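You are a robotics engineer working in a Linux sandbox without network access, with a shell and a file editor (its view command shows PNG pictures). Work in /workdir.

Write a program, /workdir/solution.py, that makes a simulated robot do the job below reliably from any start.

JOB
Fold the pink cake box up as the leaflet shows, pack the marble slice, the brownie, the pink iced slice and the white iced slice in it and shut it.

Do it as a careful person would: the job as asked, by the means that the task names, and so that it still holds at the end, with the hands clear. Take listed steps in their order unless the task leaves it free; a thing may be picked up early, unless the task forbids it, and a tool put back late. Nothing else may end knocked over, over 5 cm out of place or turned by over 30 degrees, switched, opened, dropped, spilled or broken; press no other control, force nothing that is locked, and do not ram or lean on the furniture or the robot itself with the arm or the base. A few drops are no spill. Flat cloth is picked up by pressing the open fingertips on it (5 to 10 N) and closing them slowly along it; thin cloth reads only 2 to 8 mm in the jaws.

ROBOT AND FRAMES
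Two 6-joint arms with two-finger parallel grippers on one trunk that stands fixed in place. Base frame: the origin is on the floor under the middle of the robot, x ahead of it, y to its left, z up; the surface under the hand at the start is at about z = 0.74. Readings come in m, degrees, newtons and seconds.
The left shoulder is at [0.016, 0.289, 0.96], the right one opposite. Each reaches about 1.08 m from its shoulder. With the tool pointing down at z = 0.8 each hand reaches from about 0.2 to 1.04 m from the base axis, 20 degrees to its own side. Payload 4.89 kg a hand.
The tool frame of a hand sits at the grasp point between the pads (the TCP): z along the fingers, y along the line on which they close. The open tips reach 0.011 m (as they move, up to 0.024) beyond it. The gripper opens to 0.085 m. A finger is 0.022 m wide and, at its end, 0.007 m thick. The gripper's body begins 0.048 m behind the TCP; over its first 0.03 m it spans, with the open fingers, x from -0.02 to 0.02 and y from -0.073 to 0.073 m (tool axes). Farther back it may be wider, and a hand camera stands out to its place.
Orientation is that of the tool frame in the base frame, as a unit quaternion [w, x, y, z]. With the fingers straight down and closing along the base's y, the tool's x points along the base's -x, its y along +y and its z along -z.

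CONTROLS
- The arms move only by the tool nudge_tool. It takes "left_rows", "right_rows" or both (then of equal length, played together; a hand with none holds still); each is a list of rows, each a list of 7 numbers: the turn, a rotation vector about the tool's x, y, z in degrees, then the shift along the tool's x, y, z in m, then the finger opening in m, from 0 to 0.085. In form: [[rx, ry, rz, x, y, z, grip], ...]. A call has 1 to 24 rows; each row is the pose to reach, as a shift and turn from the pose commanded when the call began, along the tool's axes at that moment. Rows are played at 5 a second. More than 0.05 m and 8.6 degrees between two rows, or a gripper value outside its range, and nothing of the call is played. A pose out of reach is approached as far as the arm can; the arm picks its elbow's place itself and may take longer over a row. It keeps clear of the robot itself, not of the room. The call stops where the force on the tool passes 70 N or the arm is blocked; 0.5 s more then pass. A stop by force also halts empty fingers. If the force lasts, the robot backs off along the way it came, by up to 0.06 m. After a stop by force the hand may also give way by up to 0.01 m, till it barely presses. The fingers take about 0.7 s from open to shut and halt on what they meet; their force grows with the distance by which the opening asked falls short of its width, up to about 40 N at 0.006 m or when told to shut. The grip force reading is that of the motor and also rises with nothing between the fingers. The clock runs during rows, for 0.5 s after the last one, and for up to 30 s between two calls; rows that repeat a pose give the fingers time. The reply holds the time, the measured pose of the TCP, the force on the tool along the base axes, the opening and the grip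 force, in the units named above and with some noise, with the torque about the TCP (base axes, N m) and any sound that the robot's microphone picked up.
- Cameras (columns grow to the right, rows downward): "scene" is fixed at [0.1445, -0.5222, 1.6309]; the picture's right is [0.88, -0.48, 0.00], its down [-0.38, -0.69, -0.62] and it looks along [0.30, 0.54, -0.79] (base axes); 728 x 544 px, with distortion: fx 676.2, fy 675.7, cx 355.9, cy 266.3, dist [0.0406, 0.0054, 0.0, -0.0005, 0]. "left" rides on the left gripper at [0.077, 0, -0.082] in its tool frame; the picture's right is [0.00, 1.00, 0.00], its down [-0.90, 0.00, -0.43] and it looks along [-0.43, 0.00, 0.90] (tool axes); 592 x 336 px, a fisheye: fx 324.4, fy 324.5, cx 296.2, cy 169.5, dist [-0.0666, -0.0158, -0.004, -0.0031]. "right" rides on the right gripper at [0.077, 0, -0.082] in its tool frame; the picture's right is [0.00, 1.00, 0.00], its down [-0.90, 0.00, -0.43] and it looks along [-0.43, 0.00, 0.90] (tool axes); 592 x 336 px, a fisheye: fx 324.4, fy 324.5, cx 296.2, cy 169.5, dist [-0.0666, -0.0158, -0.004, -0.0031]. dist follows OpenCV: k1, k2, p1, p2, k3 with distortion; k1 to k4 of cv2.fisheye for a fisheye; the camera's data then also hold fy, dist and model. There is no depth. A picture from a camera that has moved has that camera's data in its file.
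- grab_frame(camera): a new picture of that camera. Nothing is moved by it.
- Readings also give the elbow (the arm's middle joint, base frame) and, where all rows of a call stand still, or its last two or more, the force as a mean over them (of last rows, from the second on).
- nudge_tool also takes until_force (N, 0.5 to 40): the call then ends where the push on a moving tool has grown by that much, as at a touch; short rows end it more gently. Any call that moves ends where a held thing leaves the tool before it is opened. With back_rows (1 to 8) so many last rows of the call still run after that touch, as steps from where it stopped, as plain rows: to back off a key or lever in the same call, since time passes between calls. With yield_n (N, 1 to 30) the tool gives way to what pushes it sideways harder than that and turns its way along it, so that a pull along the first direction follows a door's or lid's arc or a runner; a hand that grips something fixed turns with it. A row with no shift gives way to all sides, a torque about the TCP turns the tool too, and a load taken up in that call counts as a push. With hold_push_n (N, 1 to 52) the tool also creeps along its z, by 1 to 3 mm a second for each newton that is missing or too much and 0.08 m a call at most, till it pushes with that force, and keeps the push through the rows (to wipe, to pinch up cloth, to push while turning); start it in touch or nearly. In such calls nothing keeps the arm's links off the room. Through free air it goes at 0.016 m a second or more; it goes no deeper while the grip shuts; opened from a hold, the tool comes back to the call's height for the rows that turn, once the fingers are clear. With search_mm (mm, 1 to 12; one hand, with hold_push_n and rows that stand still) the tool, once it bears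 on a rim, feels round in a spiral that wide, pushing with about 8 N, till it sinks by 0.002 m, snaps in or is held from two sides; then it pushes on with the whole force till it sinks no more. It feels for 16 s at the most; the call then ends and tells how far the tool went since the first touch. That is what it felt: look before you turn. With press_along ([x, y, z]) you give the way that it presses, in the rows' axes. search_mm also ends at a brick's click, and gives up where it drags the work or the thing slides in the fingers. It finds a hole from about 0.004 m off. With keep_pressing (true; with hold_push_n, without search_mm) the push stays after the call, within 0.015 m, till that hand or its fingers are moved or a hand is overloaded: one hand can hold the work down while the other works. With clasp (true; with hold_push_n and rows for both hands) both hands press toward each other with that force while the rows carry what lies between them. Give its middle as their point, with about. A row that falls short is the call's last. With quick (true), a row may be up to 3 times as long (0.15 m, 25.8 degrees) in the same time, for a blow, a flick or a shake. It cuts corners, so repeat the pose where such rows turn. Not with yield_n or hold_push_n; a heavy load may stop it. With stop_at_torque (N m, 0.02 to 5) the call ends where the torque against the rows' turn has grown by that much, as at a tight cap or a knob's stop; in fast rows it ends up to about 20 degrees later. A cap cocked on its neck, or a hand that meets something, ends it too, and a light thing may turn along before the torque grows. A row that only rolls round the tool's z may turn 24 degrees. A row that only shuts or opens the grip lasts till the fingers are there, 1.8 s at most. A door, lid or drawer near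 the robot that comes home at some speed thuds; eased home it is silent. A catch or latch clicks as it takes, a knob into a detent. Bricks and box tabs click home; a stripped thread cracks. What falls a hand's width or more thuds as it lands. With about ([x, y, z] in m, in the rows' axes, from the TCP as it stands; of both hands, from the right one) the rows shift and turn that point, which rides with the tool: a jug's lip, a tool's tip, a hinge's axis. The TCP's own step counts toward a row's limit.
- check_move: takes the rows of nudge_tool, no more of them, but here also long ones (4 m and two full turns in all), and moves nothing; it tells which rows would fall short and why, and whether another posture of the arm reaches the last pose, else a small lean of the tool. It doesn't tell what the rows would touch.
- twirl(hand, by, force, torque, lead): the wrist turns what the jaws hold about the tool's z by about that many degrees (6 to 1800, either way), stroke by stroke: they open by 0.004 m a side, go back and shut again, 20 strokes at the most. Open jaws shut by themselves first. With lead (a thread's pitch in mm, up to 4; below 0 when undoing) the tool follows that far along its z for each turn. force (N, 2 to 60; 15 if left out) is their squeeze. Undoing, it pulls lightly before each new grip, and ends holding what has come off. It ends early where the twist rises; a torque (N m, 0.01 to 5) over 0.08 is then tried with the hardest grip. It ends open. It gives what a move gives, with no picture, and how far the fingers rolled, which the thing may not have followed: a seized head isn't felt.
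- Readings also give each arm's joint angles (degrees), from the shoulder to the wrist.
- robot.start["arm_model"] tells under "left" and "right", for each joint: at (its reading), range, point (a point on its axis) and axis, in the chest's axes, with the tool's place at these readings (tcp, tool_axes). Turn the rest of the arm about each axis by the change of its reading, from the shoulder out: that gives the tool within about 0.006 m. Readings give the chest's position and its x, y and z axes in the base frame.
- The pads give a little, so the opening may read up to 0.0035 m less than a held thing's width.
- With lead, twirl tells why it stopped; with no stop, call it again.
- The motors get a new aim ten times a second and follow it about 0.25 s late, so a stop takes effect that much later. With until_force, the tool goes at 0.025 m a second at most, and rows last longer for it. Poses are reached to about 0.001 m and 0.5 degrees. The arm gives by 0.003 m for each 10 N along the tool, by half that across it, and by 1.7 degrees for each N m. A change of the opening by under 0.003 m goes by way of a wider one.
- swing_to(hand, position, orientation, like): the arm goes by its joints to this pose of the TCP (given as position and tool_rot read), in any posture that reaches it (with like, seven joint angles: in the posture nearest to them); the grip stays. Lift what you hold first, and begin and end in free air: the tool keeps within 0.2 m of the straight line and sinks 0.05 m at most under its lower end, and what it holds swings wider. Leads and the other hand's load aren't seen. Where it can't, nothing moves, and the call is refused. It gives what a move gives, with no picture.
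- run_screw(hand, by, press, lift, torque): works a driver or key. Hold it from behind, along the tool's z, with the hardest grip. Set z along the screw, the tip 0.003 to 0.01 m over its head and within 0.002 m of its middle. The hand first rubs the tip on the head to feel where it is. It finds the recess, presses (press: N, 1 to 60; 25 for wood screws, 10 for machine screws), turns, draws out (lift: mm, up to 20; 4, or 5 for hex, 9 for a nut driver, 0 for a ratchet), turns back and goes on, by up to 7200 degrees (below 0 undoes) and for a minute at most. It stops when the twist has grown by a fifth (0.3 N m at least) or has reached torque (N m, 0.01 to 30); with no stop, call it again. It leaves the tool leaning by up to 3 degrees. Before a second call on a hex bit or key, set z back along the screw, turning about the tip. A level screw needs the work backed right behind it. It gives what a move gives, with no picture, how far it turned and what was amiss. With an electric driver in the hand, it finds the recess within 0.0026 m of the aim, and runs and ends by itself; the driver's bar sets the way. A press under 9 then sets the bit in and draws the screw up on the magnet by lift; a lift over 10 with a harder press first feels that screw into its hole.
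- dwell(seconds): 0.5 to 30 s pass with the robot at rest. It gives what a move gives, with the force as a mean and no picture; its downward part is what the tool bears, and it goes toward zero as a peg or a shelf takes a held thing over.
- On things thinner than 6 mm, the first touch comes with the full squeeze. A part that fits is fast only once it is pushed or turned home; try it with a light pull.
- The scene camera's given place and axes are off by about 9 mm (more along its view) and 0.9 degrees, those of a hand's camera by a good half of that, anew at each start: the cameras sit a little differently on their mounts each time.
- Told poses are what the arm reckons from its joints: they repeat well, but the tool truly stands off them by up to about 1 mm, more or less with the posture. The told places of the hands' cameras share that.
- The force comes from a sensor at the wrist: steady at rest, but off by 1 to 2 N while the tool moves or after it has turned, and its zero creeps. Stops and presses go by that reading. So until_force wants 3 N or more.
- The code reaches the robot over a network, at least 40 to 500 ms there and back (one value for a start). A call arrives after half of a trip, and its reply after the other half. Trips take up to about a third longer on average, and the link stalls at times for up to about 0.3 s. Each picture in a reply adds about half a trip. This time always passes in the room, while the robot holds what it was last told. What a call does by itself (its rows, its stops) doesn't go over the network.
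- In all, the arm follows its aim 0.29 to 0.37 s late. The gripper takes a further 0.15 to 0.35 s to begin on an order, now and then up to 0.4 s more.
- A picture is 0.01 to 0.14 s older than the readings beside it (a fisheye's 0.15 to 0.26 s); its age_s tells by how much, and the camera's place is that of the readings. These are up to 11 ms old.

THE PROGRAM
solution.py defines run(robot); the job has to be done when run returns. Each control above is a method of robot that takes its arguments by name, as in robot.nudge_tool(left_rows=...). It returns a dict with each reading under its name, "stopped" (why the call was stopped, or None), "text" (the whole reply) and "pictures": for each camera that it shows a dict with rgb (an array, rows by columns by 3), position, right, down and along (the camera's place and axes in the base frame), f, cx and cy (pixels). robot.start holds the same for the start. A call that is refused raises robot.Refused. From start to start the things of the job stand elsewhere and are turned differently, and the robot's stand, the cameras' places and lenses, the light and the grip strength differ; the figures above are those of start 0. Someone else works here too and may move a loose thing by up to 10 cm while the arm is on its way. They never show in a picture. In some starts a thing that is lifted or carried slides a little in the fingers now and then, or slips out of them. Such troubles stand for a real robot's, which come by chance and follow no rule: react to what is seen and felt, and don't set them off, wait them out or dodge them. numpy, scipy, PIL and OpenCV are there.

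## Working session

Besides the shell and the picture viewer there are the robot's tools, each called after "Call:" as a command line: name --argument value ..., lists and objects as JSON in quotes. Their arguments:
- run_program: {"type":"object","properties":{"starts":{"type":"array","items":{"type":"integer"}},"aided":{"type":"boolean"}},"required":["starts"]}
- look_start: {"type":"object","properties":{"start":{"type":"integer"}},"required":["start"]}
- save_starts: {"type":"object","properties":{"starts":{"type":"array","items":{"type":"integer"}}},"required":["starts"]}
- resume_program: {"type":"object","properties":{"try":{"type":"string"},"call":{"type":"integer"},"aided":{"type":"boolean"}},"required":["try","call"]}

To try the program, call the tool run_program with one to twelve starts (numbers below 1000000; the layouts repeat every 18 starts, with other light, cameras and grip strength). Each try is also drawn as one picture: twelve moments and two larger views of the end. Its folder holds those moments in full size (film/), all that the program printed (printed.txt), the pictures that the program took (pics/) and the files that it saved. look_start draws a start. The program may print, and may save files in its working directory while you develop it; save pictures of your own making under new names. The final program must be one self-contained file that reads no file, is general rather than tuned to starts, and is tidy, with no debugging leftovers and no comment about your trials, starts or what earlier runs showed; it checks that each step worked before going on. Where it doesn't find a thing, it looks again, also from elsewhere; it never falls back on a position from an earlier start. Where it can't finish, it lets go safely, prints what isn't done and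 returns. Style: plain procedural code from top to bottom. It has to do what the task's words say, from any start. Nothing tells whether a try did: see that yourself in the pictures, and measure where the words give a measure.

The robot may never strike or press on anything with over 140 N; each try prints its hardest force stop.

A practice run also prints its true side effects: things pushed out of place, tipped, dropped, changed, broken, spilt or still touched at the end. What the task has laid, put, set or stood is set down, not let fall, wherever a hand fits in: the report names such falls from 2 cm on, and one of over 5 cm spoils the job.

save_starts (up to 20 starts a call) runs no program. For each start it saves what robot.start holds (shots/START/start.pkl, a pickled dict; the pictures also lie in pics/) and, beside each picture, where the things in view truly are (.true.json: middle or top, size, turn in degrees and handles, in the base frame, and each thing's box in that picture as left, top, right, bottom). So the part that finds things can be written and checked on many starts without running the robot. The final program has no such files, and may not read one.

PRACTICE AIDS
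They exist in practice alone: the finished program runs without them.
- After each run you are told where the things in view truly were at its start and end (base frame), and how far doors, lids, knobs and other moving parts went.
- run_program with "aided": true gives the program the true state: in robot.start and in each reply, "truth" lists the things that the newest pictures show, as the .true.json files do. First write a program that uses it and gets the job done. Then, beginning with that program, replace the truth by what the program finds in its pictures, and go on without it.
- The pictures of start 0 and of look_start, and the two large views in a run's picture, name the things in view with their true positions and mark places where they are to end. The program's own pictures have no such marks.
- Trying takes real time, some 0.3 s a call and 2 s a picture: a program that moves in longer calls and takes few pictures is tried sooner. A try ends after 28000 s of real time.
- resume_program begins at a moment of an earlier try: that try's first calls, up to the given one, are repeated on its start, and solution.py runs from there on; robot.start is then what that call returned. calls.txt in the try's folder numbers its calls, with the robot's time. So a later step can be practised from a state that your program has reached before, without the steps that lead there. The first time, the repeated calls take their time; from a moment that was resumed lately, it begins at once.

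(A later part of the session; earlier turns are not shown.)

Call:
resume_program --try "025_start0" --call 77 --aided true

```text
start 0: the program ran to its end; ended at 190 s after 12 calls; force stops 0; side effects: slice box is still touched; slice box inner is still touched; picture: runs/026_start0/film.png
truly, at the start (base frame, m): pink cake box middle [0.409, 0.124, 0.741], turned -104.0 degrees; marble slice middle [0.393, -0.274, 0.755], turned -45.0 degrees; pink cake box inside top [0.41, 0.124, 0.742], turned -104.0 degrees; brownie middle [0.453, -0.333, 0.755], turned -45.0 degrees; pink iced slice middle [0.523, -0.262, 0.755], turned -45.0 degrees; white iced slice middle [0.463, -0.203, 0.755], turned -45.0 degrees; pink cake box lid middle [0.581, 0.08, 0.741], turned to -0.0 degrees (shut 90.0, open 0.0); cake finger tray middle [0.458, -0.268, 0.745], turned -45.0 degrees; pink cake box lid flap middle [0.662, 0.059, 0.741], turned to -0.0 degrees (shut 90.0, open 0.0); pink cake box left lid wing middle [0.612, 0.188, 0.741], turned to 0.0 degrees (shut 90.0, open 0.0); pink cake box back wall middle [0.497, 0.102, 0.741], turned to -0.0 degrees (shut 90.0, open 0.0); pink cake box right lid wing middle [0.556, -0.029, 0.741], turned to 0.0 degrees (shut 90.0, open 0.0); pink cake box left back ear middle [0.527, 0.22, 0.741], turned to 0.0 degrees (shut 90.0, open 0.0); pink cake box right back ear middle [0.466, -0.016, 0.741], turned to 0.0 degrees (shut 90.0, open 0.0); pink cake box left side middle [0.44, 0.243, 0.741], turned to -0.0 degrees (shut 90.0, open 0.0); box leaflet middle [0.9, 0.09, 0.873], turned -88.0 degrees
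truly, at the end (base frame, m): pink cake box middle [0.451, 0.163, 0.741], turned -91.0 degrees; marble slice middle [0.393, -0.274, 0.755], turned -45.0 degrees; pink cake box inside top [0.453, 0.163, 0.742], turned -91.0 degrees; brownie middle [0.453, -0.333, 0.755], turned -45.0 degrees; pink iced slice middle [0.523, -0.262, 0.755], turned -45.0 degrees; white iced slice middle [0.463, -0.203, 0.755], turned -45.0 degrees; pink cake box wall top middle [0.388, 0.164, 0.795], turned to 42.3 degrees (shut 90.0, open 0.0); pink cake box inner wall middle [0.401, 0.164, 0.774], turned to 111.0 degrees (shut 90.0, open 0.0); pink cake box front wall middle [0.386, 0.164, 0.767], turned to 88.9 degrees (shut 90.0, open 0.0); pink cake box back wall middle [0.542, 0.161, 0.741], turned to 0.2 degrees (shut 90.0, open 0.0); pink cake box right back ear middle [0.516, 0.092, 0.767], turned to 82.5 degrees (shut 90.0, open 0.0); pink cake box left back ear middle [0.519, 0.231, 0.767], turned to 81.2 degrees (shut 90.0, open 0.0); pink cake box right front ear middle [0.388, 0.096, 0.768], turned to 89.5 degrees (shut 90.0, open 0.0); pink cake box left front ear middle [0.39, 0.232, 0.768], turned to 89.5 degrees (shut 90.0, open 0.0); pink cake box right side middle [0.45, 0.066, 0.767], turned to 88.1 degrees (shut 90.0, open 0.0); pink cake box left side middle [0.453, 0.26, 0.767], turned to 88.2 degrees (shut 90.0, open 0.0)
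truly, parts that move: pink cake box lid turns from 90 (shut) to 0 (open) degrees: -0 at the start, -0.2 to -0 on the way, -0.2 at the end; pink cake box lid flap turns from 90 (shut) to 0 (open) degrees: -0 at the start, -0 to -0 on the way, -0 at the end; pink cake box left lid wing turns from 90 (shut) to 0 (open) degrees: 0 at the start, 0 to 0 on the way, 0 at the end; pink cake box back wall turns from 90 (shut) to 0 (open) degrees: -0 at the start, -0 to 1.7 on the way, 0.2 at the end; pink cake box right lid wing turns from 90 (shut) to 0 (open) degrees: 0 at the start, 0 to 0.1 on the way, 0.1 at the end; pink cake box left back ear turns from 90 (shut) to 0 (open) degrees: 0 at the start, 0 to 81.2 on the way, 81.2 at the end; pink cake box right back ear turns from 90 (shut) to 0 (open) degrees: 0 at the start, 0 to 82.6 on the way, 82.5 at the end; pink cake box left side turns from 90 (shut) to 0 (open) degrees: -0 at the start, -0 to 88.7 on the way, 88.2 at the end
0 0 t=170 R[-61.4,-0.1,16.4] F[5,-2,0] g6 | fw=90 iw=127 lfe=90 ls=88 rfe=90 rs=88 wt=53 | box[1, 0, 1] 0 tilt0 
1 down3 t=172 R[-61.5,-0.0,16.3] F[3,-4,7] g6 | fw=90 iw=126 lfe=90 ls=88 rfe=90 rs=88 wt=53 | box[1, 0, 1] 0 tilt0 
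2 down6 t=173 R[-61.5,0.1,16.3] F[1,-5,14] g6 | fw=90 iw=126 lfe=90 ls=88 rfe=90 rs=88 wt=54 | box[1, 0, 1] 0 tilt0 
3 down9 t=174 R[-61.6,0.1,16.2] F[1,-5,20] g6 | fw=90 iw=125 lfe=90 ls=88 rfe=90 rs=88 wt=54 | box[1, 0, 1] 0 tilt0 
4 down12 t=176 R[-61.6,0.1,16.2] F[1,-4,26] g6 | fw=90 iw=125 lfe=90 ls=88 rfe=90 rs=88 wt=54 | box[1, 0, 1] 0 tilt0 
5 open t=178 R[-61.6,-0.0,16.0] F[1,0,-1] g12 | fw=90 iw=126 lfe=90 ls=88 rfe=90 rs=88 wt=48 | box[1, 0, 1] 0 tilt0 
6 raised t=180 R[-61.5,-0.3,22.7] F[2,0,-2] g12 | fw=90 iw=126 lfe=90 ls=88 rfe=90 rs=88 wt=46 | box[1, 0, 1] 0 tilt0 
7 shut t=181 R[-61.4,-0.7,30.8] F[6,2,-11] g6 | bw=2 fw=90 iw=127 lfe=90 ls=88 rfe=90 rs=88 wt=52 | box[1, 0, 3] 0 tilt2 
8 down4 t=183 R[-62.0,-0.6,28.8] F[2,-2,-7] g6 | fw=90 iw=126 lfe=90 ls=88 rfe=90 rs=88 wt=53 | box[0, -1, 2] 0 tilt1 
9 down8 t=184 R[-62.3,-0.6,27.3] F[-2,-4,0] g6 | fw=90 iw=126 lfe=90 ls=88 rfe=90 rs=88 wt=54 | box[0, 0, 1] 0 tilt0 
10 down12 t=186 R[-62.2,-0.4,27.3] F[-3,-7,8] g6 | fw=90 iw=126 lfe=90 ls=88 rfe=90 rs=88 wt=54 | box[0, 0, 1] 0 tilt0 
11 down16 t=187 R[-62.2,-0.4,27.2] F[-4,-8,17] g6 | fw=90 iw=126 lfe=90 ls=88 rfe=90 rs=88 wt=54 | box[0, 0, 1] 0 tilt0 
12 open t=190 R[-62.1,-0.1,28.2] F[0,0,1] g30 | fw=89 iw=111 lfe=90 ls=88 rfe=90 rs=88 wt=42 | box[0, 0, 1] 0 tilt0
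```

```bash
cd /workdir/dev; ls -la; cat motion.py
```

```text
total 92
drwxr-xr-x 2 agent agent 4096 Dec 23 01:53 .
drwxr-xr-x 8 agent agent 4096 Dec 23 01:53 ..
-rw-r--r-- 1 agent agent 1117 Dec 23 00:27 cam.py
-rw-r--r-- 1 agent agent 3073 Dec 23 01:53 dbg.py
-rw-r--r-- 1 agent agent  725 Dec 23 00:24 e1.py
-rw-r--r-- 1 agent agent 1609 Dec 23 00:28 e2.py
-rw-r--r-- 1 agent agent 1253 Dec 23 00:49 e3.py
-rw-r--r-- 1 agent agent  700 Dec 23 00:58 e4.py
-rw-r--r-- 1 agent agent 7780 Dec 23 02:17 fold1.py
-rw-r--r-- 1 agent agent  955 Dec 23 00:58 grip_view.py
-rw-r--r-- 1 agent agent   35 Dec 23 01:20 lay.py
-rw-r--r-- 1 agent agent 2233 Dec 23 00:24 lib0.py
-rw-r--r-- 1 agent agent  775 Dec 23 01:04 m1.py
-rw-r--r-- 1 agent agent  837 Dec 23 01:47 m2.py
-rw-r--r-- 1 agent agent  825 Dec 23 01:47 m2k.py
-rw-r--r-- 1 agent agent  725 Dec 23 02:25 m3.py
-rwxr-xr-x 1 agent agent   53 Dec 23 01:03 mk.sh
-rw-r--r-- 1 agent agent 7425 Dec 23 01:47 mock.py
-rw-r--r-- 1 agent agent  228 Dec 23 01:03 mockrun.py
-rw-r--r-- 1 agent agent 6852 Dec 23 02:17 motion.py
import numpy as np
import cv2
from scipy.spatial.transform import Rotation

HANDS = ("left", "right")
SIDE = {"left": 1.0, "right": -1.0}
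OTHER = {"left": "right", "right": "left"}
UP = np.array([0.0, 0.0, 1.0])
TABLE = 0.74
CARD = 0.0015
HOLD_FORCE = 30.0
GIVE = np.array([0.00015, 0.00015, 0.0003])
TIP_HALF_WIDTH = 0.011
PAD = 0.0065

state = {}


class Trouble(Exception):
    """A step did not work."""


def sin(degrees):
    return np.sin(np.radians(degrees))


def cos(degrees):
    return np.cos(np.radians(degrees))


def turn(axis, degrees):
    axis = np.asarray(axis, float)
    return Rotation.from_rotvec(axis / np.linalg.norm(axis) * np.radians(degrees)).as_matrix()


def measured(hand):
    reply = state["reply"]
    w, x, y, z = reply[hand + "_tool_rot"]
    return np.array(reply[hand + "_position"], float), Rotation.from_quat([x, y, z, w]).as_matrix()


def begin(robot):
    state.clear()
    state.update(robot=robot, reply=robot.start, aim={}, pressing=set(), heard="", table={h: TABLE for h in HANDS})
    for hand in HANDS:
        state["aim"][hand] = measured(hand) + (float(np.clip(robot.start[hand + "_gripper_width"], 0, 0.085)),)


def between(a, b, step=0.045, angle=8.4):
    """Poses from a to b, each at most one row apart."""
    spin = Rotation.from_matrix(a[1].T @ b[1]).as_rotvec()
    count = max(1, int(np.ceil(max(np.linalg.norm(b[0] - a[0]) / step, np.degrees(np.linalg.norm(spin)) / angle) - 1e-6)))
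    return [(a[0] + (b[0] - a[0]) * k / count, a[1] @ Rotation.from_rotvec(spin * k / count).as_matrix(), b[2])
            for k in range(1, count + 1)]


def rows_from(start, poses):
    return [[float(x) for x in (*np.degrees(Rotation.from_matrix(start[1].T @ rot).as_rotvec()),
                                *(start[1].T @ (place - start[0])), grip)] for place, rot, grip in poses]


def unloaded(hand, pose):
    """The pose asked of a hand that has crept on until it pushes."""
    _, rot, grip = pose
    return measured(hand)[0] - rot @ (GIVE * (rot.T @ np.array(state["reply"][hand + "_ft_force"]))), rot, grip


def move(step=0.045, until_force=None, push=None, **ways):
    """Takes one hand or both through their poses. Tells whether they got to the end."""
    paths = {}
    for hand, poses in ways.items():
        paths[hand] = []
        for a, b in zip([state["aim"][hand]] + poses, poses):
            paths[hand] += between(a, b, step)
        state["pressing"].discard(hand)
    count = max(len(path) for path in paths.values())
    options = {name: value for name, value in (("until_force", until_force), ("hold_push_n", push)) if value}
    for first in range(0, count, 24):
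        parts = {hand: (path + [path[-1]] * (count - len(path)))[first:first + 24] for hand, path in paths.items()}
        reply = state["robot"].nudge_tool(**{hand + "_rows": rows_from(state["aim"][hand], part)
                                             for hand, part in parts.items()}, **options)
        state["reply"] = reply
        state["heard"] += reply["text"]
        for hand, part in parts.items():
            state["aim"][hand] = part[-1]
            free = np.linalg.norm(reply[hand + "_ft_force"]) < 4.5
            if push:
                state["aim"][hand] = unloaded(hand, part[-1])
            elif free and np.linalg.norm(measured(hand)[0] - part[-1][0]) > 0.002:
                state["aim"][hand] = (measured(hand)[0], *part[-1][1:])
            if reply["stopped"]:
                start, last = measured(hand), part[-1]
                state["aim"][hand] = (start[0], last[1] if until_force else start[1], last[2])
        if reply["stopped"]:
            return False
    return True


def go(hand, *poses, **options):
    return move(**{hand: list(poses)}, **options)


def wait(seconds):
    state["reply"] = state["robot"].dwell(seconds=seconds)
    state["heard"] += state["reply"]["text"]


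def shifted(pose, shift):
    return pose[0] + shift, pose[1], pose[2]


def tip_reach(grip):
    """How far the fingertips stand beyond the TCP at this opening."""
    return np.sqrt(0.05715 ** 2 - (grip / 2 - 0.0055) ** 2) - 0.0329


def box_axes():
    return turn(UP, state["box"][2])


def in_room(point, hand=None):
    """From the box's frame (u to the lid, v to the left, z up from the table) to the base frame."""
    return np.array([*state["box"][:2], state["table"][hand] if hand else TABLE]) + box_axes() @ np.asarray(point, float)


def in_box(point, hand=None):
    return box_axes().T @ (point - in_room((0, 0, 0), hand))


def tool(hand, tip, yaw=None, lean=(0, 0), grip=0.0):
    """Pose with the fingertips' middle at tip (box frame). At yaw 0 the camera stands toward the box's front; without a
    yaw, toward the hand's own side. lean: degrees by which the wrist is off the vertical toward u and v."""
    rot = turn(UP, -90 * SIDE[hand] if yaw is None else yaw) @ np.diag([-1.0, 1.0, -1.0])
    if np.hypot(*lean) > 0:
        rot = turn((-lean[1], lean[0], 0), np.hypot(*lean)) @ rot
    rot = box_axes() @ rot
    return in_room(tip, hand) - rot[:, 2] * tip_reach(grip), rot, grip


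def tip_of(hand):
    place, rot, grip = state["aim"][hand]
    return in_box(place + rot[:, 2] * tip_reach(grip), hand)


def raised(pose, height):
    """The pose straight above, with the fingertips at least so high over the table."""
    tip = pose[0][2] + pose[1][2, 2] * tip_reach(pose[2])
    return shifted(pose, UP * max(0.0, TABLE + height - tip))


def way_over(hand, pose, height=0.09):
    """Up, across and down to the pose."""
    return [raised(state["aim"][hand], height), raised(pose, height), pose]


def pressing_pose(hand, spot, yaw=None, lean=(0, 0), gap=0.0):
    """Pose in which the lowest corner of the shut fingertips is gap above the flat card."""
    rot = tool(hand, (0, 0, 0), yaw, lean)[1]
    corner = TIP_HALF_WIDTH * abs(rot[2, 0]) + PAD * abs(rot[2, 1])
    return tool(hand, (*spot, CARD + corner + gap), yaw, lean)


def press(hand, way, force, keep=False):
    """Pushes along way (box frame) until the force is there. Tells whether it came."""
    way, options = box_axes() @ way, {"keep_pressing": True} if keep else {}
    for _ in range(3):
        _, rot, grip = state["aim"][hand]
        reply = state["robot"].nudge_tool(**{hand + "_rows": [[0.0] * 6 + [grip]] * 7}, hold_push_n=force,
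                                          press_along=[float(x) for x in rot.T @ way], **options)
        state["reply"] = reply
        state["heard"] += reply["text"]
        state["aim"][hand] = unloaded(hand, state["aim"][hand])
        if -way @ reply[hand + "_ft_force"] > 0.72 * force:
            return True
    return False


def press_down(hand, force=HOLD_FORCE):
    """Pins the card to the table with a hand that is just above it, and keeps it so."""
    press(hand, -UP, force, keep=True)
    state["pressing"].add(hand)
```

```bash
cd /workdir/dev; cat fold1.py; echo ------; cat dbg.py; echo ------; cat m2.py; echo -----; cat m3.py; cat mk.sh
```

```text
# The blank, in the box's frame.
HALF_DEPTH, HALF_WIDTH, WALL = 0.0645, 0.096, 0.052
EAR_HINGE, EAR = 0.0625, 0.057
WALL_TOP, INNER_WALL = 0.0045, 0.0505
LID, LID_HALF_WIDTH, WING, FLAP = 0.1223, 0.0925, 0.0445, 0.044


def peel(hand, hinge, out, length, face, yaw=None):
    """Raises a flat panel by friction: the fingertip is pushed against its edge and follows the edge's arc."""
    hinge, out = np.array([*hinge, 0.0]), np.array([*out, 0.0])
    lean = -out[:2] * 1.5
    beside = hinge + out * (length + face + 0.005)
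    go(hand, *way_over(hand, tool(hand, beside + UP * 0.003, yaw, lean)))
    go(hand, tool(hand, beside - UP * 0.003, yaw, lean), step=0.001, until_force=3.5)
    show('table')
    state["aim"][hand] = state["aim"][hand]
    go(hand, shifted(state["aim"][hand], -UP * 0.0003))
    press(hand, -out, 10)
    show('edge')
    start, radius = state["aim"][hand], length - 0.0035
    go(hand, *[shifted(start, box_axes() @ (out * radius * (cos(a) - 1) + UP * radius * sin(a)))
               for a in (3, 7, 12, 20, 28, 36, 45)])
    show('peeled')
    hinge = hinge + out * ((in_box(start[0] + start[1][:, 2] * tip_reach(0)) - hinge) @ out - radius - face)
    clear = hinge + out * (length + face + 0.012)
    go(hand, tool(hand, clear + UP * 0.032, yaw), tool(hand, clear + UP * 0.004, yaw))
    show('left at')
    return hinge[:2]


def crease(hand, hinge, out, length, angle, seconds, yaw=None, start=20):
    """Pushes a raised panel over to angle with the fingers' narrow side, holds it there and lets it back."""
    hinge, out = np.array([*hinge, 0.0]), np.array([*out, 0.0])

    def at(a):
        if a <= 90:
            reach, height = length * cos(a), max(0.004, length * sin(a) - 0.012 + 0.005 * a / 90)
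        else:
            reach, height = (length - 0.007) * cos(a), (length - 0.007) * sin(a) + 0.002 * sin(a - 90)
        return tool(hand, hinge + out * (reach + TIP_HALF_WIDTH) + UP * height, yaw)

    go(hand, *[at(a) for a in np.linspace(start - 5, angle, int((angle - start) / 11) + 2)])
    show('creased')
    wait(seconds)
    go(hand, *[at(a) for a in np.linspace(angle, 70, 5)[1:]], raised(at(60), 0.075))


def fold_side(hand):
    s = SIDE[hand]
    hinge = peel(hand, (0.0, s * HALF_WIDTH), (0, s), WALL, TIP_HALF_WIDTH)
    crease(hand, hinge, (0, s), WALL, 142, 6)


def fold_ear(hand, end, angle=154, seconds=1):
    """Swings an ear in, past its place, and lets it back. end: 1 at the back, -1 at the front. The finger slides up on
    the way, which keeps the ear's tip off the floor."""
    s = SIDE[hand]

    def at(a, height):
        hinge = np.array([end * EAR_HINGE, s * (HALF_WIDTH + np.interp(a, (90, 150), (0.003, 0.009))), height])
        along, outer = np.array([end * cos(a), -s * sin(a), 0]), np.array([end * sin(a), s * cos(a), 0])
        radius = np.interp(a, (0, 90, 150), (0.048, 0.036, 0.038))
        return tool(hand, hinge + along * radius + outer * (TIP_HALF_WIDTH * abs(cos(a)) + 0.016 * abs(sin(a))))

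    go(hand, *way_over(hand, at(-18, 0.022), 0.08), *[at(a, np.interp(a, (30, 105), (0.022, 0.036))) for a in np.linspace(0, 75, 6)])
    show('ear')
    go(hand, *[at(a, np.interp(a, (30, 105), (0.022, 0.036))) for a in np.linspace(90, angle, 5)])
    show('ear')
    wait(seconds)
    go(hand, *[at(a, 0.037) for a in np.linspace(angle, 60, 7)[1:]], raised(at(60, 0.037), 0.08))


def right_side_up(hand):
    """Nudges a side upright again."""
    s = SIDE[hand]
    outside, upright = (tool(hand, (0, s * (HALF_WIDTH + TIP_HALF_WIDTH + gap), 0.036)) for gap in (0.03, 0.002))
    go(hand, *way_over(hand, outside, 0.08), upright, upright)
    show('nudged')
    go(hand, outside, raised(outside, 0.08))


def slide_blank(goal):
    """Both hands press on the flat blank and carry it along the table."""
    spots = {"left": (0.185, 0.112), "right": (-0.015, -0.12)}
    move(**{hand: way_over(hand, pressing_pose(hand, spots[hand], gap=0.002), 0.1) for hand in HANDS})
    move(push=14, **{hand: [state["aim"][hand]] * 5 for hand in HANDS})
    show('pressed')
    start, ways = state["box"].copy(), {hand: [] for hand in HANDS}
    steps = int(np.clip((np.hypot(*(goal - start)[:2]) + abs(goal[2] - start[2]) * 0.003) / 0.006, 1, 24))
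    for k in range(1, steps + 1):
        state["box"] = start + (goal - start) * k / steps
        for hand in HANDS:
            place, rot, grip = pressing_pose(hand, spots[hand])
            ways[hand].append((np.array([*place[:2], state["aim"][hand][0][2]]), rot, grip))
    move(push=14, **ways)
    show('slid')
    move(**{hand: [raised(state["aim"][hand], 0.02), raised(state["aim"][hand], 0.1)] for hand in HANDS})


def hold(hand, spot, lean, yaw=None):
    pose = pressing_pose(hand, spot, yaw, lean, 0.001)
    go(hand, *way_over(hand, shifted(pose, UP * 0.012)), pose)
    press_down(hand)


def rest_pose(hand):
    return tool(hand, (0.0, SIDE[hand] * 0.17, 0.11))


def swap_hold(hand, spot, lean, yaw=None):
    """The other hand lets go and stands aside while this one takes over the hold."""
    other = OTHER[hand]
    pose = pressing_pose(hand, spot, yaw, lean, 0.001)
    away = way_over(other, rest_pose(other))
    move(**{other: away, hand: [raised(state["aim"][hand], 0.09)] * 4 + way_over(hand, shifted(pose, UP * 0.012))[1:] + [pose]})
    press_down(hand)


def roll_front(hand):
    """Raises the front wall by its inner wall, rolls that over the ears and pinches it home."""
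    peel(hand, (-HALF_DEPTH - WALL - WALL_TOP / 2, 0.0), (-1, 0), INNER_WALL + WALL_TOP / 2, TIP_HALF_WIDTH, 180)

    def way(angle):
        return np.array([-cos(angle), 0, sin(angle)])

    def on_inner_wall(wall, bend, distance):
        return (np.array([-HALF_DEPTH, 0, CARD / 2]) + way(wall) * WALL + way(wall + bend / 2) * WALL_TOP
                + way(wall + bend) * distance + way(wall + bend - 90) * CARD / 2)

    def leading_finger(spot, normal, spin, lean, grip):
        """The finger that is to go inside stands over spot, with its nearest corner in the plane there."""
        axes = box_axes().T @ tool(hand, spot, 180 - spin, (lean, 0))[1]
        stand_off = TIP_HALF_WIDTH * abs(axes[:, 0] @ normal) + PAD / 2 * abs(axes[:, 1] @ normal)
        return tool(hand, spot + normal * stand_off + axes[:, 1] * (grip + PAD) / 2, 180 - spin, (lean, 0), grip)

    def on_edge(wall, bend):
        edge = on_inner_wall(wall, bend, INNER_WALL)
        return leading_finger(np.array([edge[0], 0, max(0.002, edge[2] - 0.007)]), way(0), 0, 0, 0.05)

    def on_face(wall, bend, distance, spin=90, lean=0, grip=0.05):
        return leading_finger(on_inner_wall(wall, bend, distance), way(wall + bend - 90), spin, lean, grip)

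    go(hand, *[shifted(on_edge(0, 0), box_axes() @ way(0) * 0.008)] * 4)
    go(hand, *[on_edge(*a) for a in ((0, 5), (0, 17), (1, 28), (4, 39), (9, 49), (16, 58), (25, 65))])
    show('curl')
    go(hand, *[on_face(*a) for a in ((32, 69, 0.041, 0), (40, 73, 0.038, 0), (47, 77, 0.037, 15))])
    show('face')
    go(hand, *[on_face(*a) for a in ((54, 80, 0.037, 45, -3), (61, 83, 0.037, 70, -6), (68, 86, 0.037, 90, -9))])
    show('turned')
    go(hand, *[on_face(*a) for a in ((76, 89, 0.037, 90, -12), (83, 93, 0.037, 90, -12))])
    show('over')
    go(hand, *[on_face(*a) for a in ((86, 100, 0.037, 90, -12), (87, 107, 0.037, 90, -9, 0.044))] * 1)
    show('backed')
    for bend, lean, grip in ((120, -5, 0.037), (135, 0, 0.030), (150, 0, 0.0225), (165, 0, 0.0145)):
        go(hand, *[on_face(89, bend, 0.034 + PAD / 2 * cos(bend - 90), 90, lean, grip)] * 2)
        show('down')
    shut = tool(hand, (-HALF_DEPTH + WALL_TOP / 2, 0, 0.018))
    go(hand, *[shut] * 4)
    show('shut')
    go(hand, *[(shut[0], shut[1], 0.03)] * 4)
    show('open')
    go(hand, raised(state['aim'][hand], 0.1))
------


import time, pickle
TR = {}
ONLY = []
HIDE = set()
def note(r):
    for t in r.get('truth') or []:
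        TR[t['name']] = t
def short(n): return n.replace('pink cake box ', '')
def tag(t):
    state['robot'].tag = t
    if not type(state['robot']).__name__=='Mock': print('==', t, 'call', CALLS[0])
CALLS=[0]
def count_calls(robot):
    class Wrap:
        def __getattr__(s, k):
            f = getattr(robot, k)
            if k in ('nudge_tool', 'dwell', 'grab_frame'):
                def g(**a):
                    CALLS[0] += 1
                    return f(**a)
                return g
            return f
    return robot if type(robot).__name__=='Mock' else Wrap()
def show(name, pic=None):
    if type(state['robot']).__name__=='Mock': return
    r = state['reply']
    tr = (state['robot'].grab_frame(camera=pic) if pic else r).get('truth') or []
    note({'truth': tr})
    s = '%d %s t=%.0f%s' % (CALLS[0], name, r['clock'], ' STOP' if r['stopped'] else '')
    for h in ONLY or HANDS:
        p, R = measured(h); g = r[h + '_gripper_width']
        f = box_axes().T @ np.array(r[h + '_ft_force'])
        s += ' %s%s F%s g%.0f' % (h[0].upper(), np.round(in_box(p + R[:, 2] * tip_reach(g)) * 1000, 1).tolist(), np.round(f).astype(int).tolist(), g * 1000)
    s = s.replace(', ', ',')
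    extra = [l for l in state['heard'].replace('clock:', '\nclock:').split('\n') if l and not l.startswith(('clock', 'left', 'right', 'chest', 'truth', 'stops so far')) and 'as was asked' not in l]
    state['heard'] = ''
    ab = lambda n: ''.join(w[0] for w in short(n).split()) if short(n) != 'lid' else 'lid'
    s += ' | ' + ' '.join('%s=%.0f' % (ab(t['name']), t['now']) for t in sorted(tr, key=lambda t: t['name']) if 'now' in t and abs(t['now']) > 0.8 and ab(t['name']) not in HIDE)
    s += ' | ' + ' '.join('box%s %.0f tilt%.0f' % (np.round(in_box(np.array(t['centre'])) * 1000).astype(int).tolist(), t['yaw'] + 90 - state['box'][2], t['tilt']) for t in tr if t['name'] == 'pink cake box')
    print(s, [e[:90] for e in extra[:2]] or '')
def true_box(r=None):
    r = r or state['reply']; note(r)
    th = {short(t['name']): t for t in r.get('truth') or []}
    t = TR['pink cake box']
    M = {'pink cake box': (0, 0), 'left side': (0, .096), 'right side': (0, -.096), 'front wall': (-.0645, 0), 'back wall': (.0645, 0)}
    if abs(th.get('back wall', {'now': 9})['now']) < 1:
        M['lid'] = (0.1167, 0)
        if abs(th.get('lid', {'now': 9})['now']) < 1: M.update({'lid flap': (0.239, 0), 'left lid wing': (.178, .0925), 'right lid wing': (.178, -.0925)})
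    A = np.array([M[n] for n in M if n in th]); B = np.array([th[n].get('pivot', th[n]['centre'])[:2] for n in M if n in th])
    if len(A) < 3:
        state['box'] = np.array([*t['centre'][:2], t['yaw'] + 90]); return
    a, b = A - A.mean(0), B - B.mean(0)
    yaw = np.degrees(np.arctan2((a[:, 0] * b[:, 1] - a[:, 1] * b[:, 0]).sum(), (a * b).sum()))
    yaw = np.clip(yaw, t['yaw'] + 89.5, t['yaw'] + 90.5)
    state['box'] = np.array([*(B.mean(0) - turn(UP, yaw)[:2, :2] @ A.mean(0)), yaw])
------
def run(robot):
    begin(count_calls(robot)); true_box(); b=state['box']; goal=np.array([max(b[0],min(0.45,b[0]+0.085)),b[1]+0.04,0])
    for k in range(3):
        if np.abs((state['box']-goal)/[0.015,0.015,4]).max()>1: tag('slide'); slide_blank(goal); show('s','left'); true_box()
    tag('right side'); swap_hold('left',(0.0,0.04),(0,25)); fold_side('right'); show('side')
    tag('left side'); swap_hold('right',(0.0,-0.04),(0,-25)); fold_side('left'); show('side','left'); ONLY[:]=['left']
    tag('left ears'); fold_ear('left',-1); show('e','left'); fold_ear('left',1); show('e','left'); right_side_up('left'); show('e','left'); ONLY[:]=['right']
    tag('right ears'); swap_hold('left',(0.0,0.04),(0,25)); fold_ear('right',-1); show('e','right'); fold_ear('right',1); show('e','right'); right_side_up('right'); show('e','right')
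-----
def run(robot):
    begin(count_calls(robot)); state['box']=np.array([0.451,0.163,-1.0]); ONLY[:]=['right']; HIDE.update(['lbe','rbe']); hand='right'
    a=state['aim'][hand]; state['aim'][hand]=a=(a[0],a[1],0.0); show('0')
    for dz in (3,6,9,12):
        go(hand,shifted(a,-UP*dz*0.001),step=0.002); show('down%d'%dz)
    b=state['aim'][hand]
    go(hand,*[(b[0],b[1],0.012)]*3); show('open')
    c=tool(hand, (-HALF_DEPTH + WALL_TOP / 2+0.001, 0, 0.035),grip=0.012)
    go(hand,c); show('raised')
    go(hand,*[(c[0],c[1],0.0)]*3); show('shut')
    for dz in (4,8,12,16):
        go(hand,(c[0]-UP*dz*0.001,c[1],0.0),step=0.002); show('down%d'%dz)
    b=state['aim'][hand]
    go(hand,*[(b[0],b[1],0.03)]*3); show('open')
#!/bin/sh
cd /workdir/dev; cat "$@" > ../solution.py
```

View /workdir/start0/pics/000_scene.png

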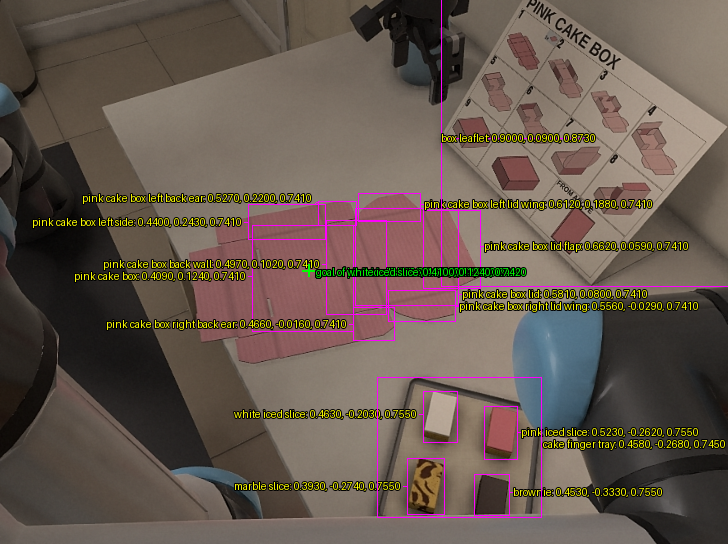

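```bash
cd /workdir/runs; ls; cat 025_start0/printed.txt; echo; cat 026_start0/printed.txt; tail -30 025_start0/calls.txt | cut -c1-160
```

```text
002_start0
003_start0
004_start0
005_start0
006_start0
007_start0
008_start0
009_start0
010_start0
011_start0
012_start0
012_start1
013_start0
014_start16
015_start16
016_start16
017_start16
018_start0
019_start0
020_start0
021_start0
022_start0
023_start0
024_start0
025_start0
026_start0
== front call 0
4 look t=137 R[-99.2,0.0,119.8] F[0,0,0] g0 | lfe=80 ls=84 rfe=81 rs=83 | box[0, 0, 1] 0 tilt0 
6 table t=143 STOP R[-187.7,-0.3,0.3] F[0,-1,0] g0 | lfe=80 ls=84 rs=83 | box[0, 0, 1] 0 tilt0 
8 edge t=147 R[-182.6,0.1,0.5] F[-8,-1,3] g0 | lfe=80 ls=84 rs=83 | box[0, 0, 1] 0 tilt0 
9 peeled t=149 R[-168.4,-0.1,36.3] F[-9,-1,4] g0 | iw=28 lfe=80 ls=84 rs=83 wt=15 | box[1, 0, 1] 0 tilt0 
10 left at t=150 R[-194.9,-0.8,4.1] F[0,0,0] g0 | iw=10 ls=84 rfe=81 rs=83 wt=1 | box[1, 0, 1] 0 tilt0 
12 curl t=155 R[-126.4,-27.8,70.5] F[-2,0,0] g51 | fw=24 iw=45 ls=84 rfe=81 rs=83 wt=20 | box[1, 0, 1] 0 tilt0 
13 face t=156 R[-95.3,-26.9,80.4] F[-1,1,1] g51 | fw=47 iw=57 lfe=81 ls=82 rfe=81 rs=83 wt=21 | box[1, 0, 1] 0 tilt0 
14 turned t=160 R[-78.2,0.4,66.9] F[-1,-1,1] g51 | fw=63 iw=72 lfe=84 ls=80 rfe=84 rs=80 wt=21 | box[1, 0, 1] 0 tilt0 
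15 over t=161 R[-58.1,0.9,55.6] F[0,-1,4] g51 | fw=80 iw=76 lfe=98 ls=81 rfe=98 rs=81 wt=20 | box[1, 0, 1] 0 tilt0 
16 backed t=163 R[-52.4,-0.3,44.5] F[1,2,1] g44 | fw=83 iw=91 lfe=89 ls=86 rfe=89 rs=86 wt=20 | box[1, 0, 1] 0 tilt0 
17 down t=164 R[-50.6,-0.9,36.3] F[1,-2,2] g37 | fw=85 iw=106 lfe=89 ls=88 rfe=89 rs=88 wt=18 | box[1, 0, 1] 0 tilt0 
18 down t=166 R[-51.9,0.4,31.0] F[0,0,1] g30 | fw=88 iw=119 lfe=89 ls=89 rfe=89 rs=89 wt=18 | box[1, 0, 1] 0 tilt0 
19 down t=167 R[-54.6,-0.4,24.2] F[1,-1,2] g22 | fw=90 iw=131 lfe=90 ls=88 rfe=90 rs=87 wt=20 | box[1, 0, 1] 0 tilt0 
20 down t=168 R[-58.0,-0.1,19.9] F[3,0,0] g13 | fw=90 iw=129 lfe=90 ls=88 rfe=90 rs=88 wt=37 | box[1, 0, 1] 0 tilt0 
21 shut t=170 R[-61.6,-0.1,16.6] F[5,-2,0] g6 | fw=90 iw=127 lfe=90 ls=88 rfe=90 rs=88 wt=53 | box[1, 0, 1] 0 tilt0 
22 open t=173 R[-61.8,-0.1,17.8] F[0,0,0] g30 | fw=90 iw=119 lfe=90 ls=88 rfe=90 rs=88 wt=42 | box[1, 0, 1] 0 tilt0 
24 end t=175 R[-62.5,-0.9,98.7] F[-1,0,-1] g30 | fw=51 iw=73 lfe=83 ls=83 rfe=82 rs=83 wt=25 | box[1, 0, 1] 0 tilt0 

0 0 t=170 R[-61.4,-0.1,16.4] F[5,-2,0] g6 | fw=90 iw=127 lfe=90 ls=88 rfe=90 rs=88 wt=53 | box[1, 0, 1] 0 tilt0 
1 down3 t=172 R[-61.5,-0.0,16.3] F[3,-4,7] g6 | fw=90 iw=126 lfe=90 ls=88 rfe=90 rs=88 wt=53 | box[1, 0, 1] 0 tilt0 
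2 down6 t=173 R[-61.5,0.1,16.3] F[1,-5,14] g6 | fw=90 iw=126 lfe=90 ls=88 rfe=90 rs=88 wt=54 | box[1, 0, 1] 0 tilt0 
3 down9 t=174 R[-61.6,0.1,16.2] F[1,-5,20] g6 | fw=90 iw=125 lfe=90 ls=88 rfe=90 rs=88 wt=54 | box[1, 0, 1] 0 tilt0 
4 down12 t=176 R[-61.6,0.1,16.2] F[1,-4,26] g6 | fw=90 iw=125 lfe=90 ls=88 rfe=90 rs=88 wt=54 | box[1, 0, 1] 0 tilt0 
5 open t=178 R[-61.6,-0.0,16.0] F[1,0,-1] g12 | fw=90 iw=126 lfe=90 ls=88 rfe=90 rs=88 wt=48 | box[1, 0, 1] 0 tilt0 
6 raised t=180 R[-61.5,-0.3,22.7] F[2,0,-2] g12 | fw=90 iw=126 lfe=90 ls=88 rfe=90 rs=88 wt=46 | box[1, 0, 1] 0 tilt0 
7 shut t=181 R[-61.4,-0.7,30.8] F[6,2,-11] g6 | bw=2 fw=90 iw=127 lfe=90 ls=88 rfe=90 rs=88 wt=52 | box[1, 0, 3] 0 tilt2 
8 down4 t=183 R[-62.0,-0.6,28.8] F[2,-2,-7] g6 | fw=90 iw=126 lfe=90 ls=88 rfe=90 rs=88 wt=53 | box[0, -1, 2] 0 tilt1 
9 down8 t=184 R[-62.3,-0.6,27.3] F[-2,-4,0] g6 | fw=90 iw=126 lfe=90 ls=88 rfe=90 rs=88 wt=54 | box[0, 0, 1] 0 tilt0 
10 down12 t=186 R[-62.2,-0.4,27.3] F[-3,-7,8] g6 | fw=90 iw=126 lfe=90 ls=88 rfe=90 rs=88 wt=54 | box[0, 0, 1] 0 tilt0 
11 down16 t=187 R[-62.2,-0.4,27.2] F[-4,-8,17] g6 | fw=90 iw=126 lfe=90 ls=88 rfe=90 rs=88 wt=54 | box[0, 0, 1] 0 tilt0 
12 open t=190 R[-62.1,-0.1,28.2] F[0,0,1] g30 | fw=89 iw=111 lfe=90 ls=88 rfe=90 rs=88 wt=42 | box[0, 0, 1] 0 tilt0 
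51 122.2 s dwell
52 124.6 s nudge_tool
53 125.0 s grab_frame
54 127.5 s nudge_tool
55 128.9 s nudge_tool
56 129.3 s grab_frame
57 132.4 s nudge_tool
58 134.8 s nudge_tool
59 136.6 s nudge_tool
60 137.0 s grab_frame
61 141.0 s nudge_tool
62 143.0 s nudge_tool
63 144.3 s nudge_tool
64 146.6 s nudge_tool
65 149.1 s nudge_tool
66 150.5 s nudge_tool
67 152.2 s nudge_tool
68 154.7 s nudge_tool
69 156.5 s nudge_tool
70 159.5 s nudge_tool
71 160.9 s nudge_tool
72 162.9 s nudge_tool
73 164.3 s nudge_tool
74 165.7 s nudge_tool
75 167.1 s nudge_tool
76 168.5 s nudge_tool
77 170.3 s nudge_tool
78 173.3 s nudge_tool
79 174.7 s nudge_tool
80 175.1 s grab_frame
```

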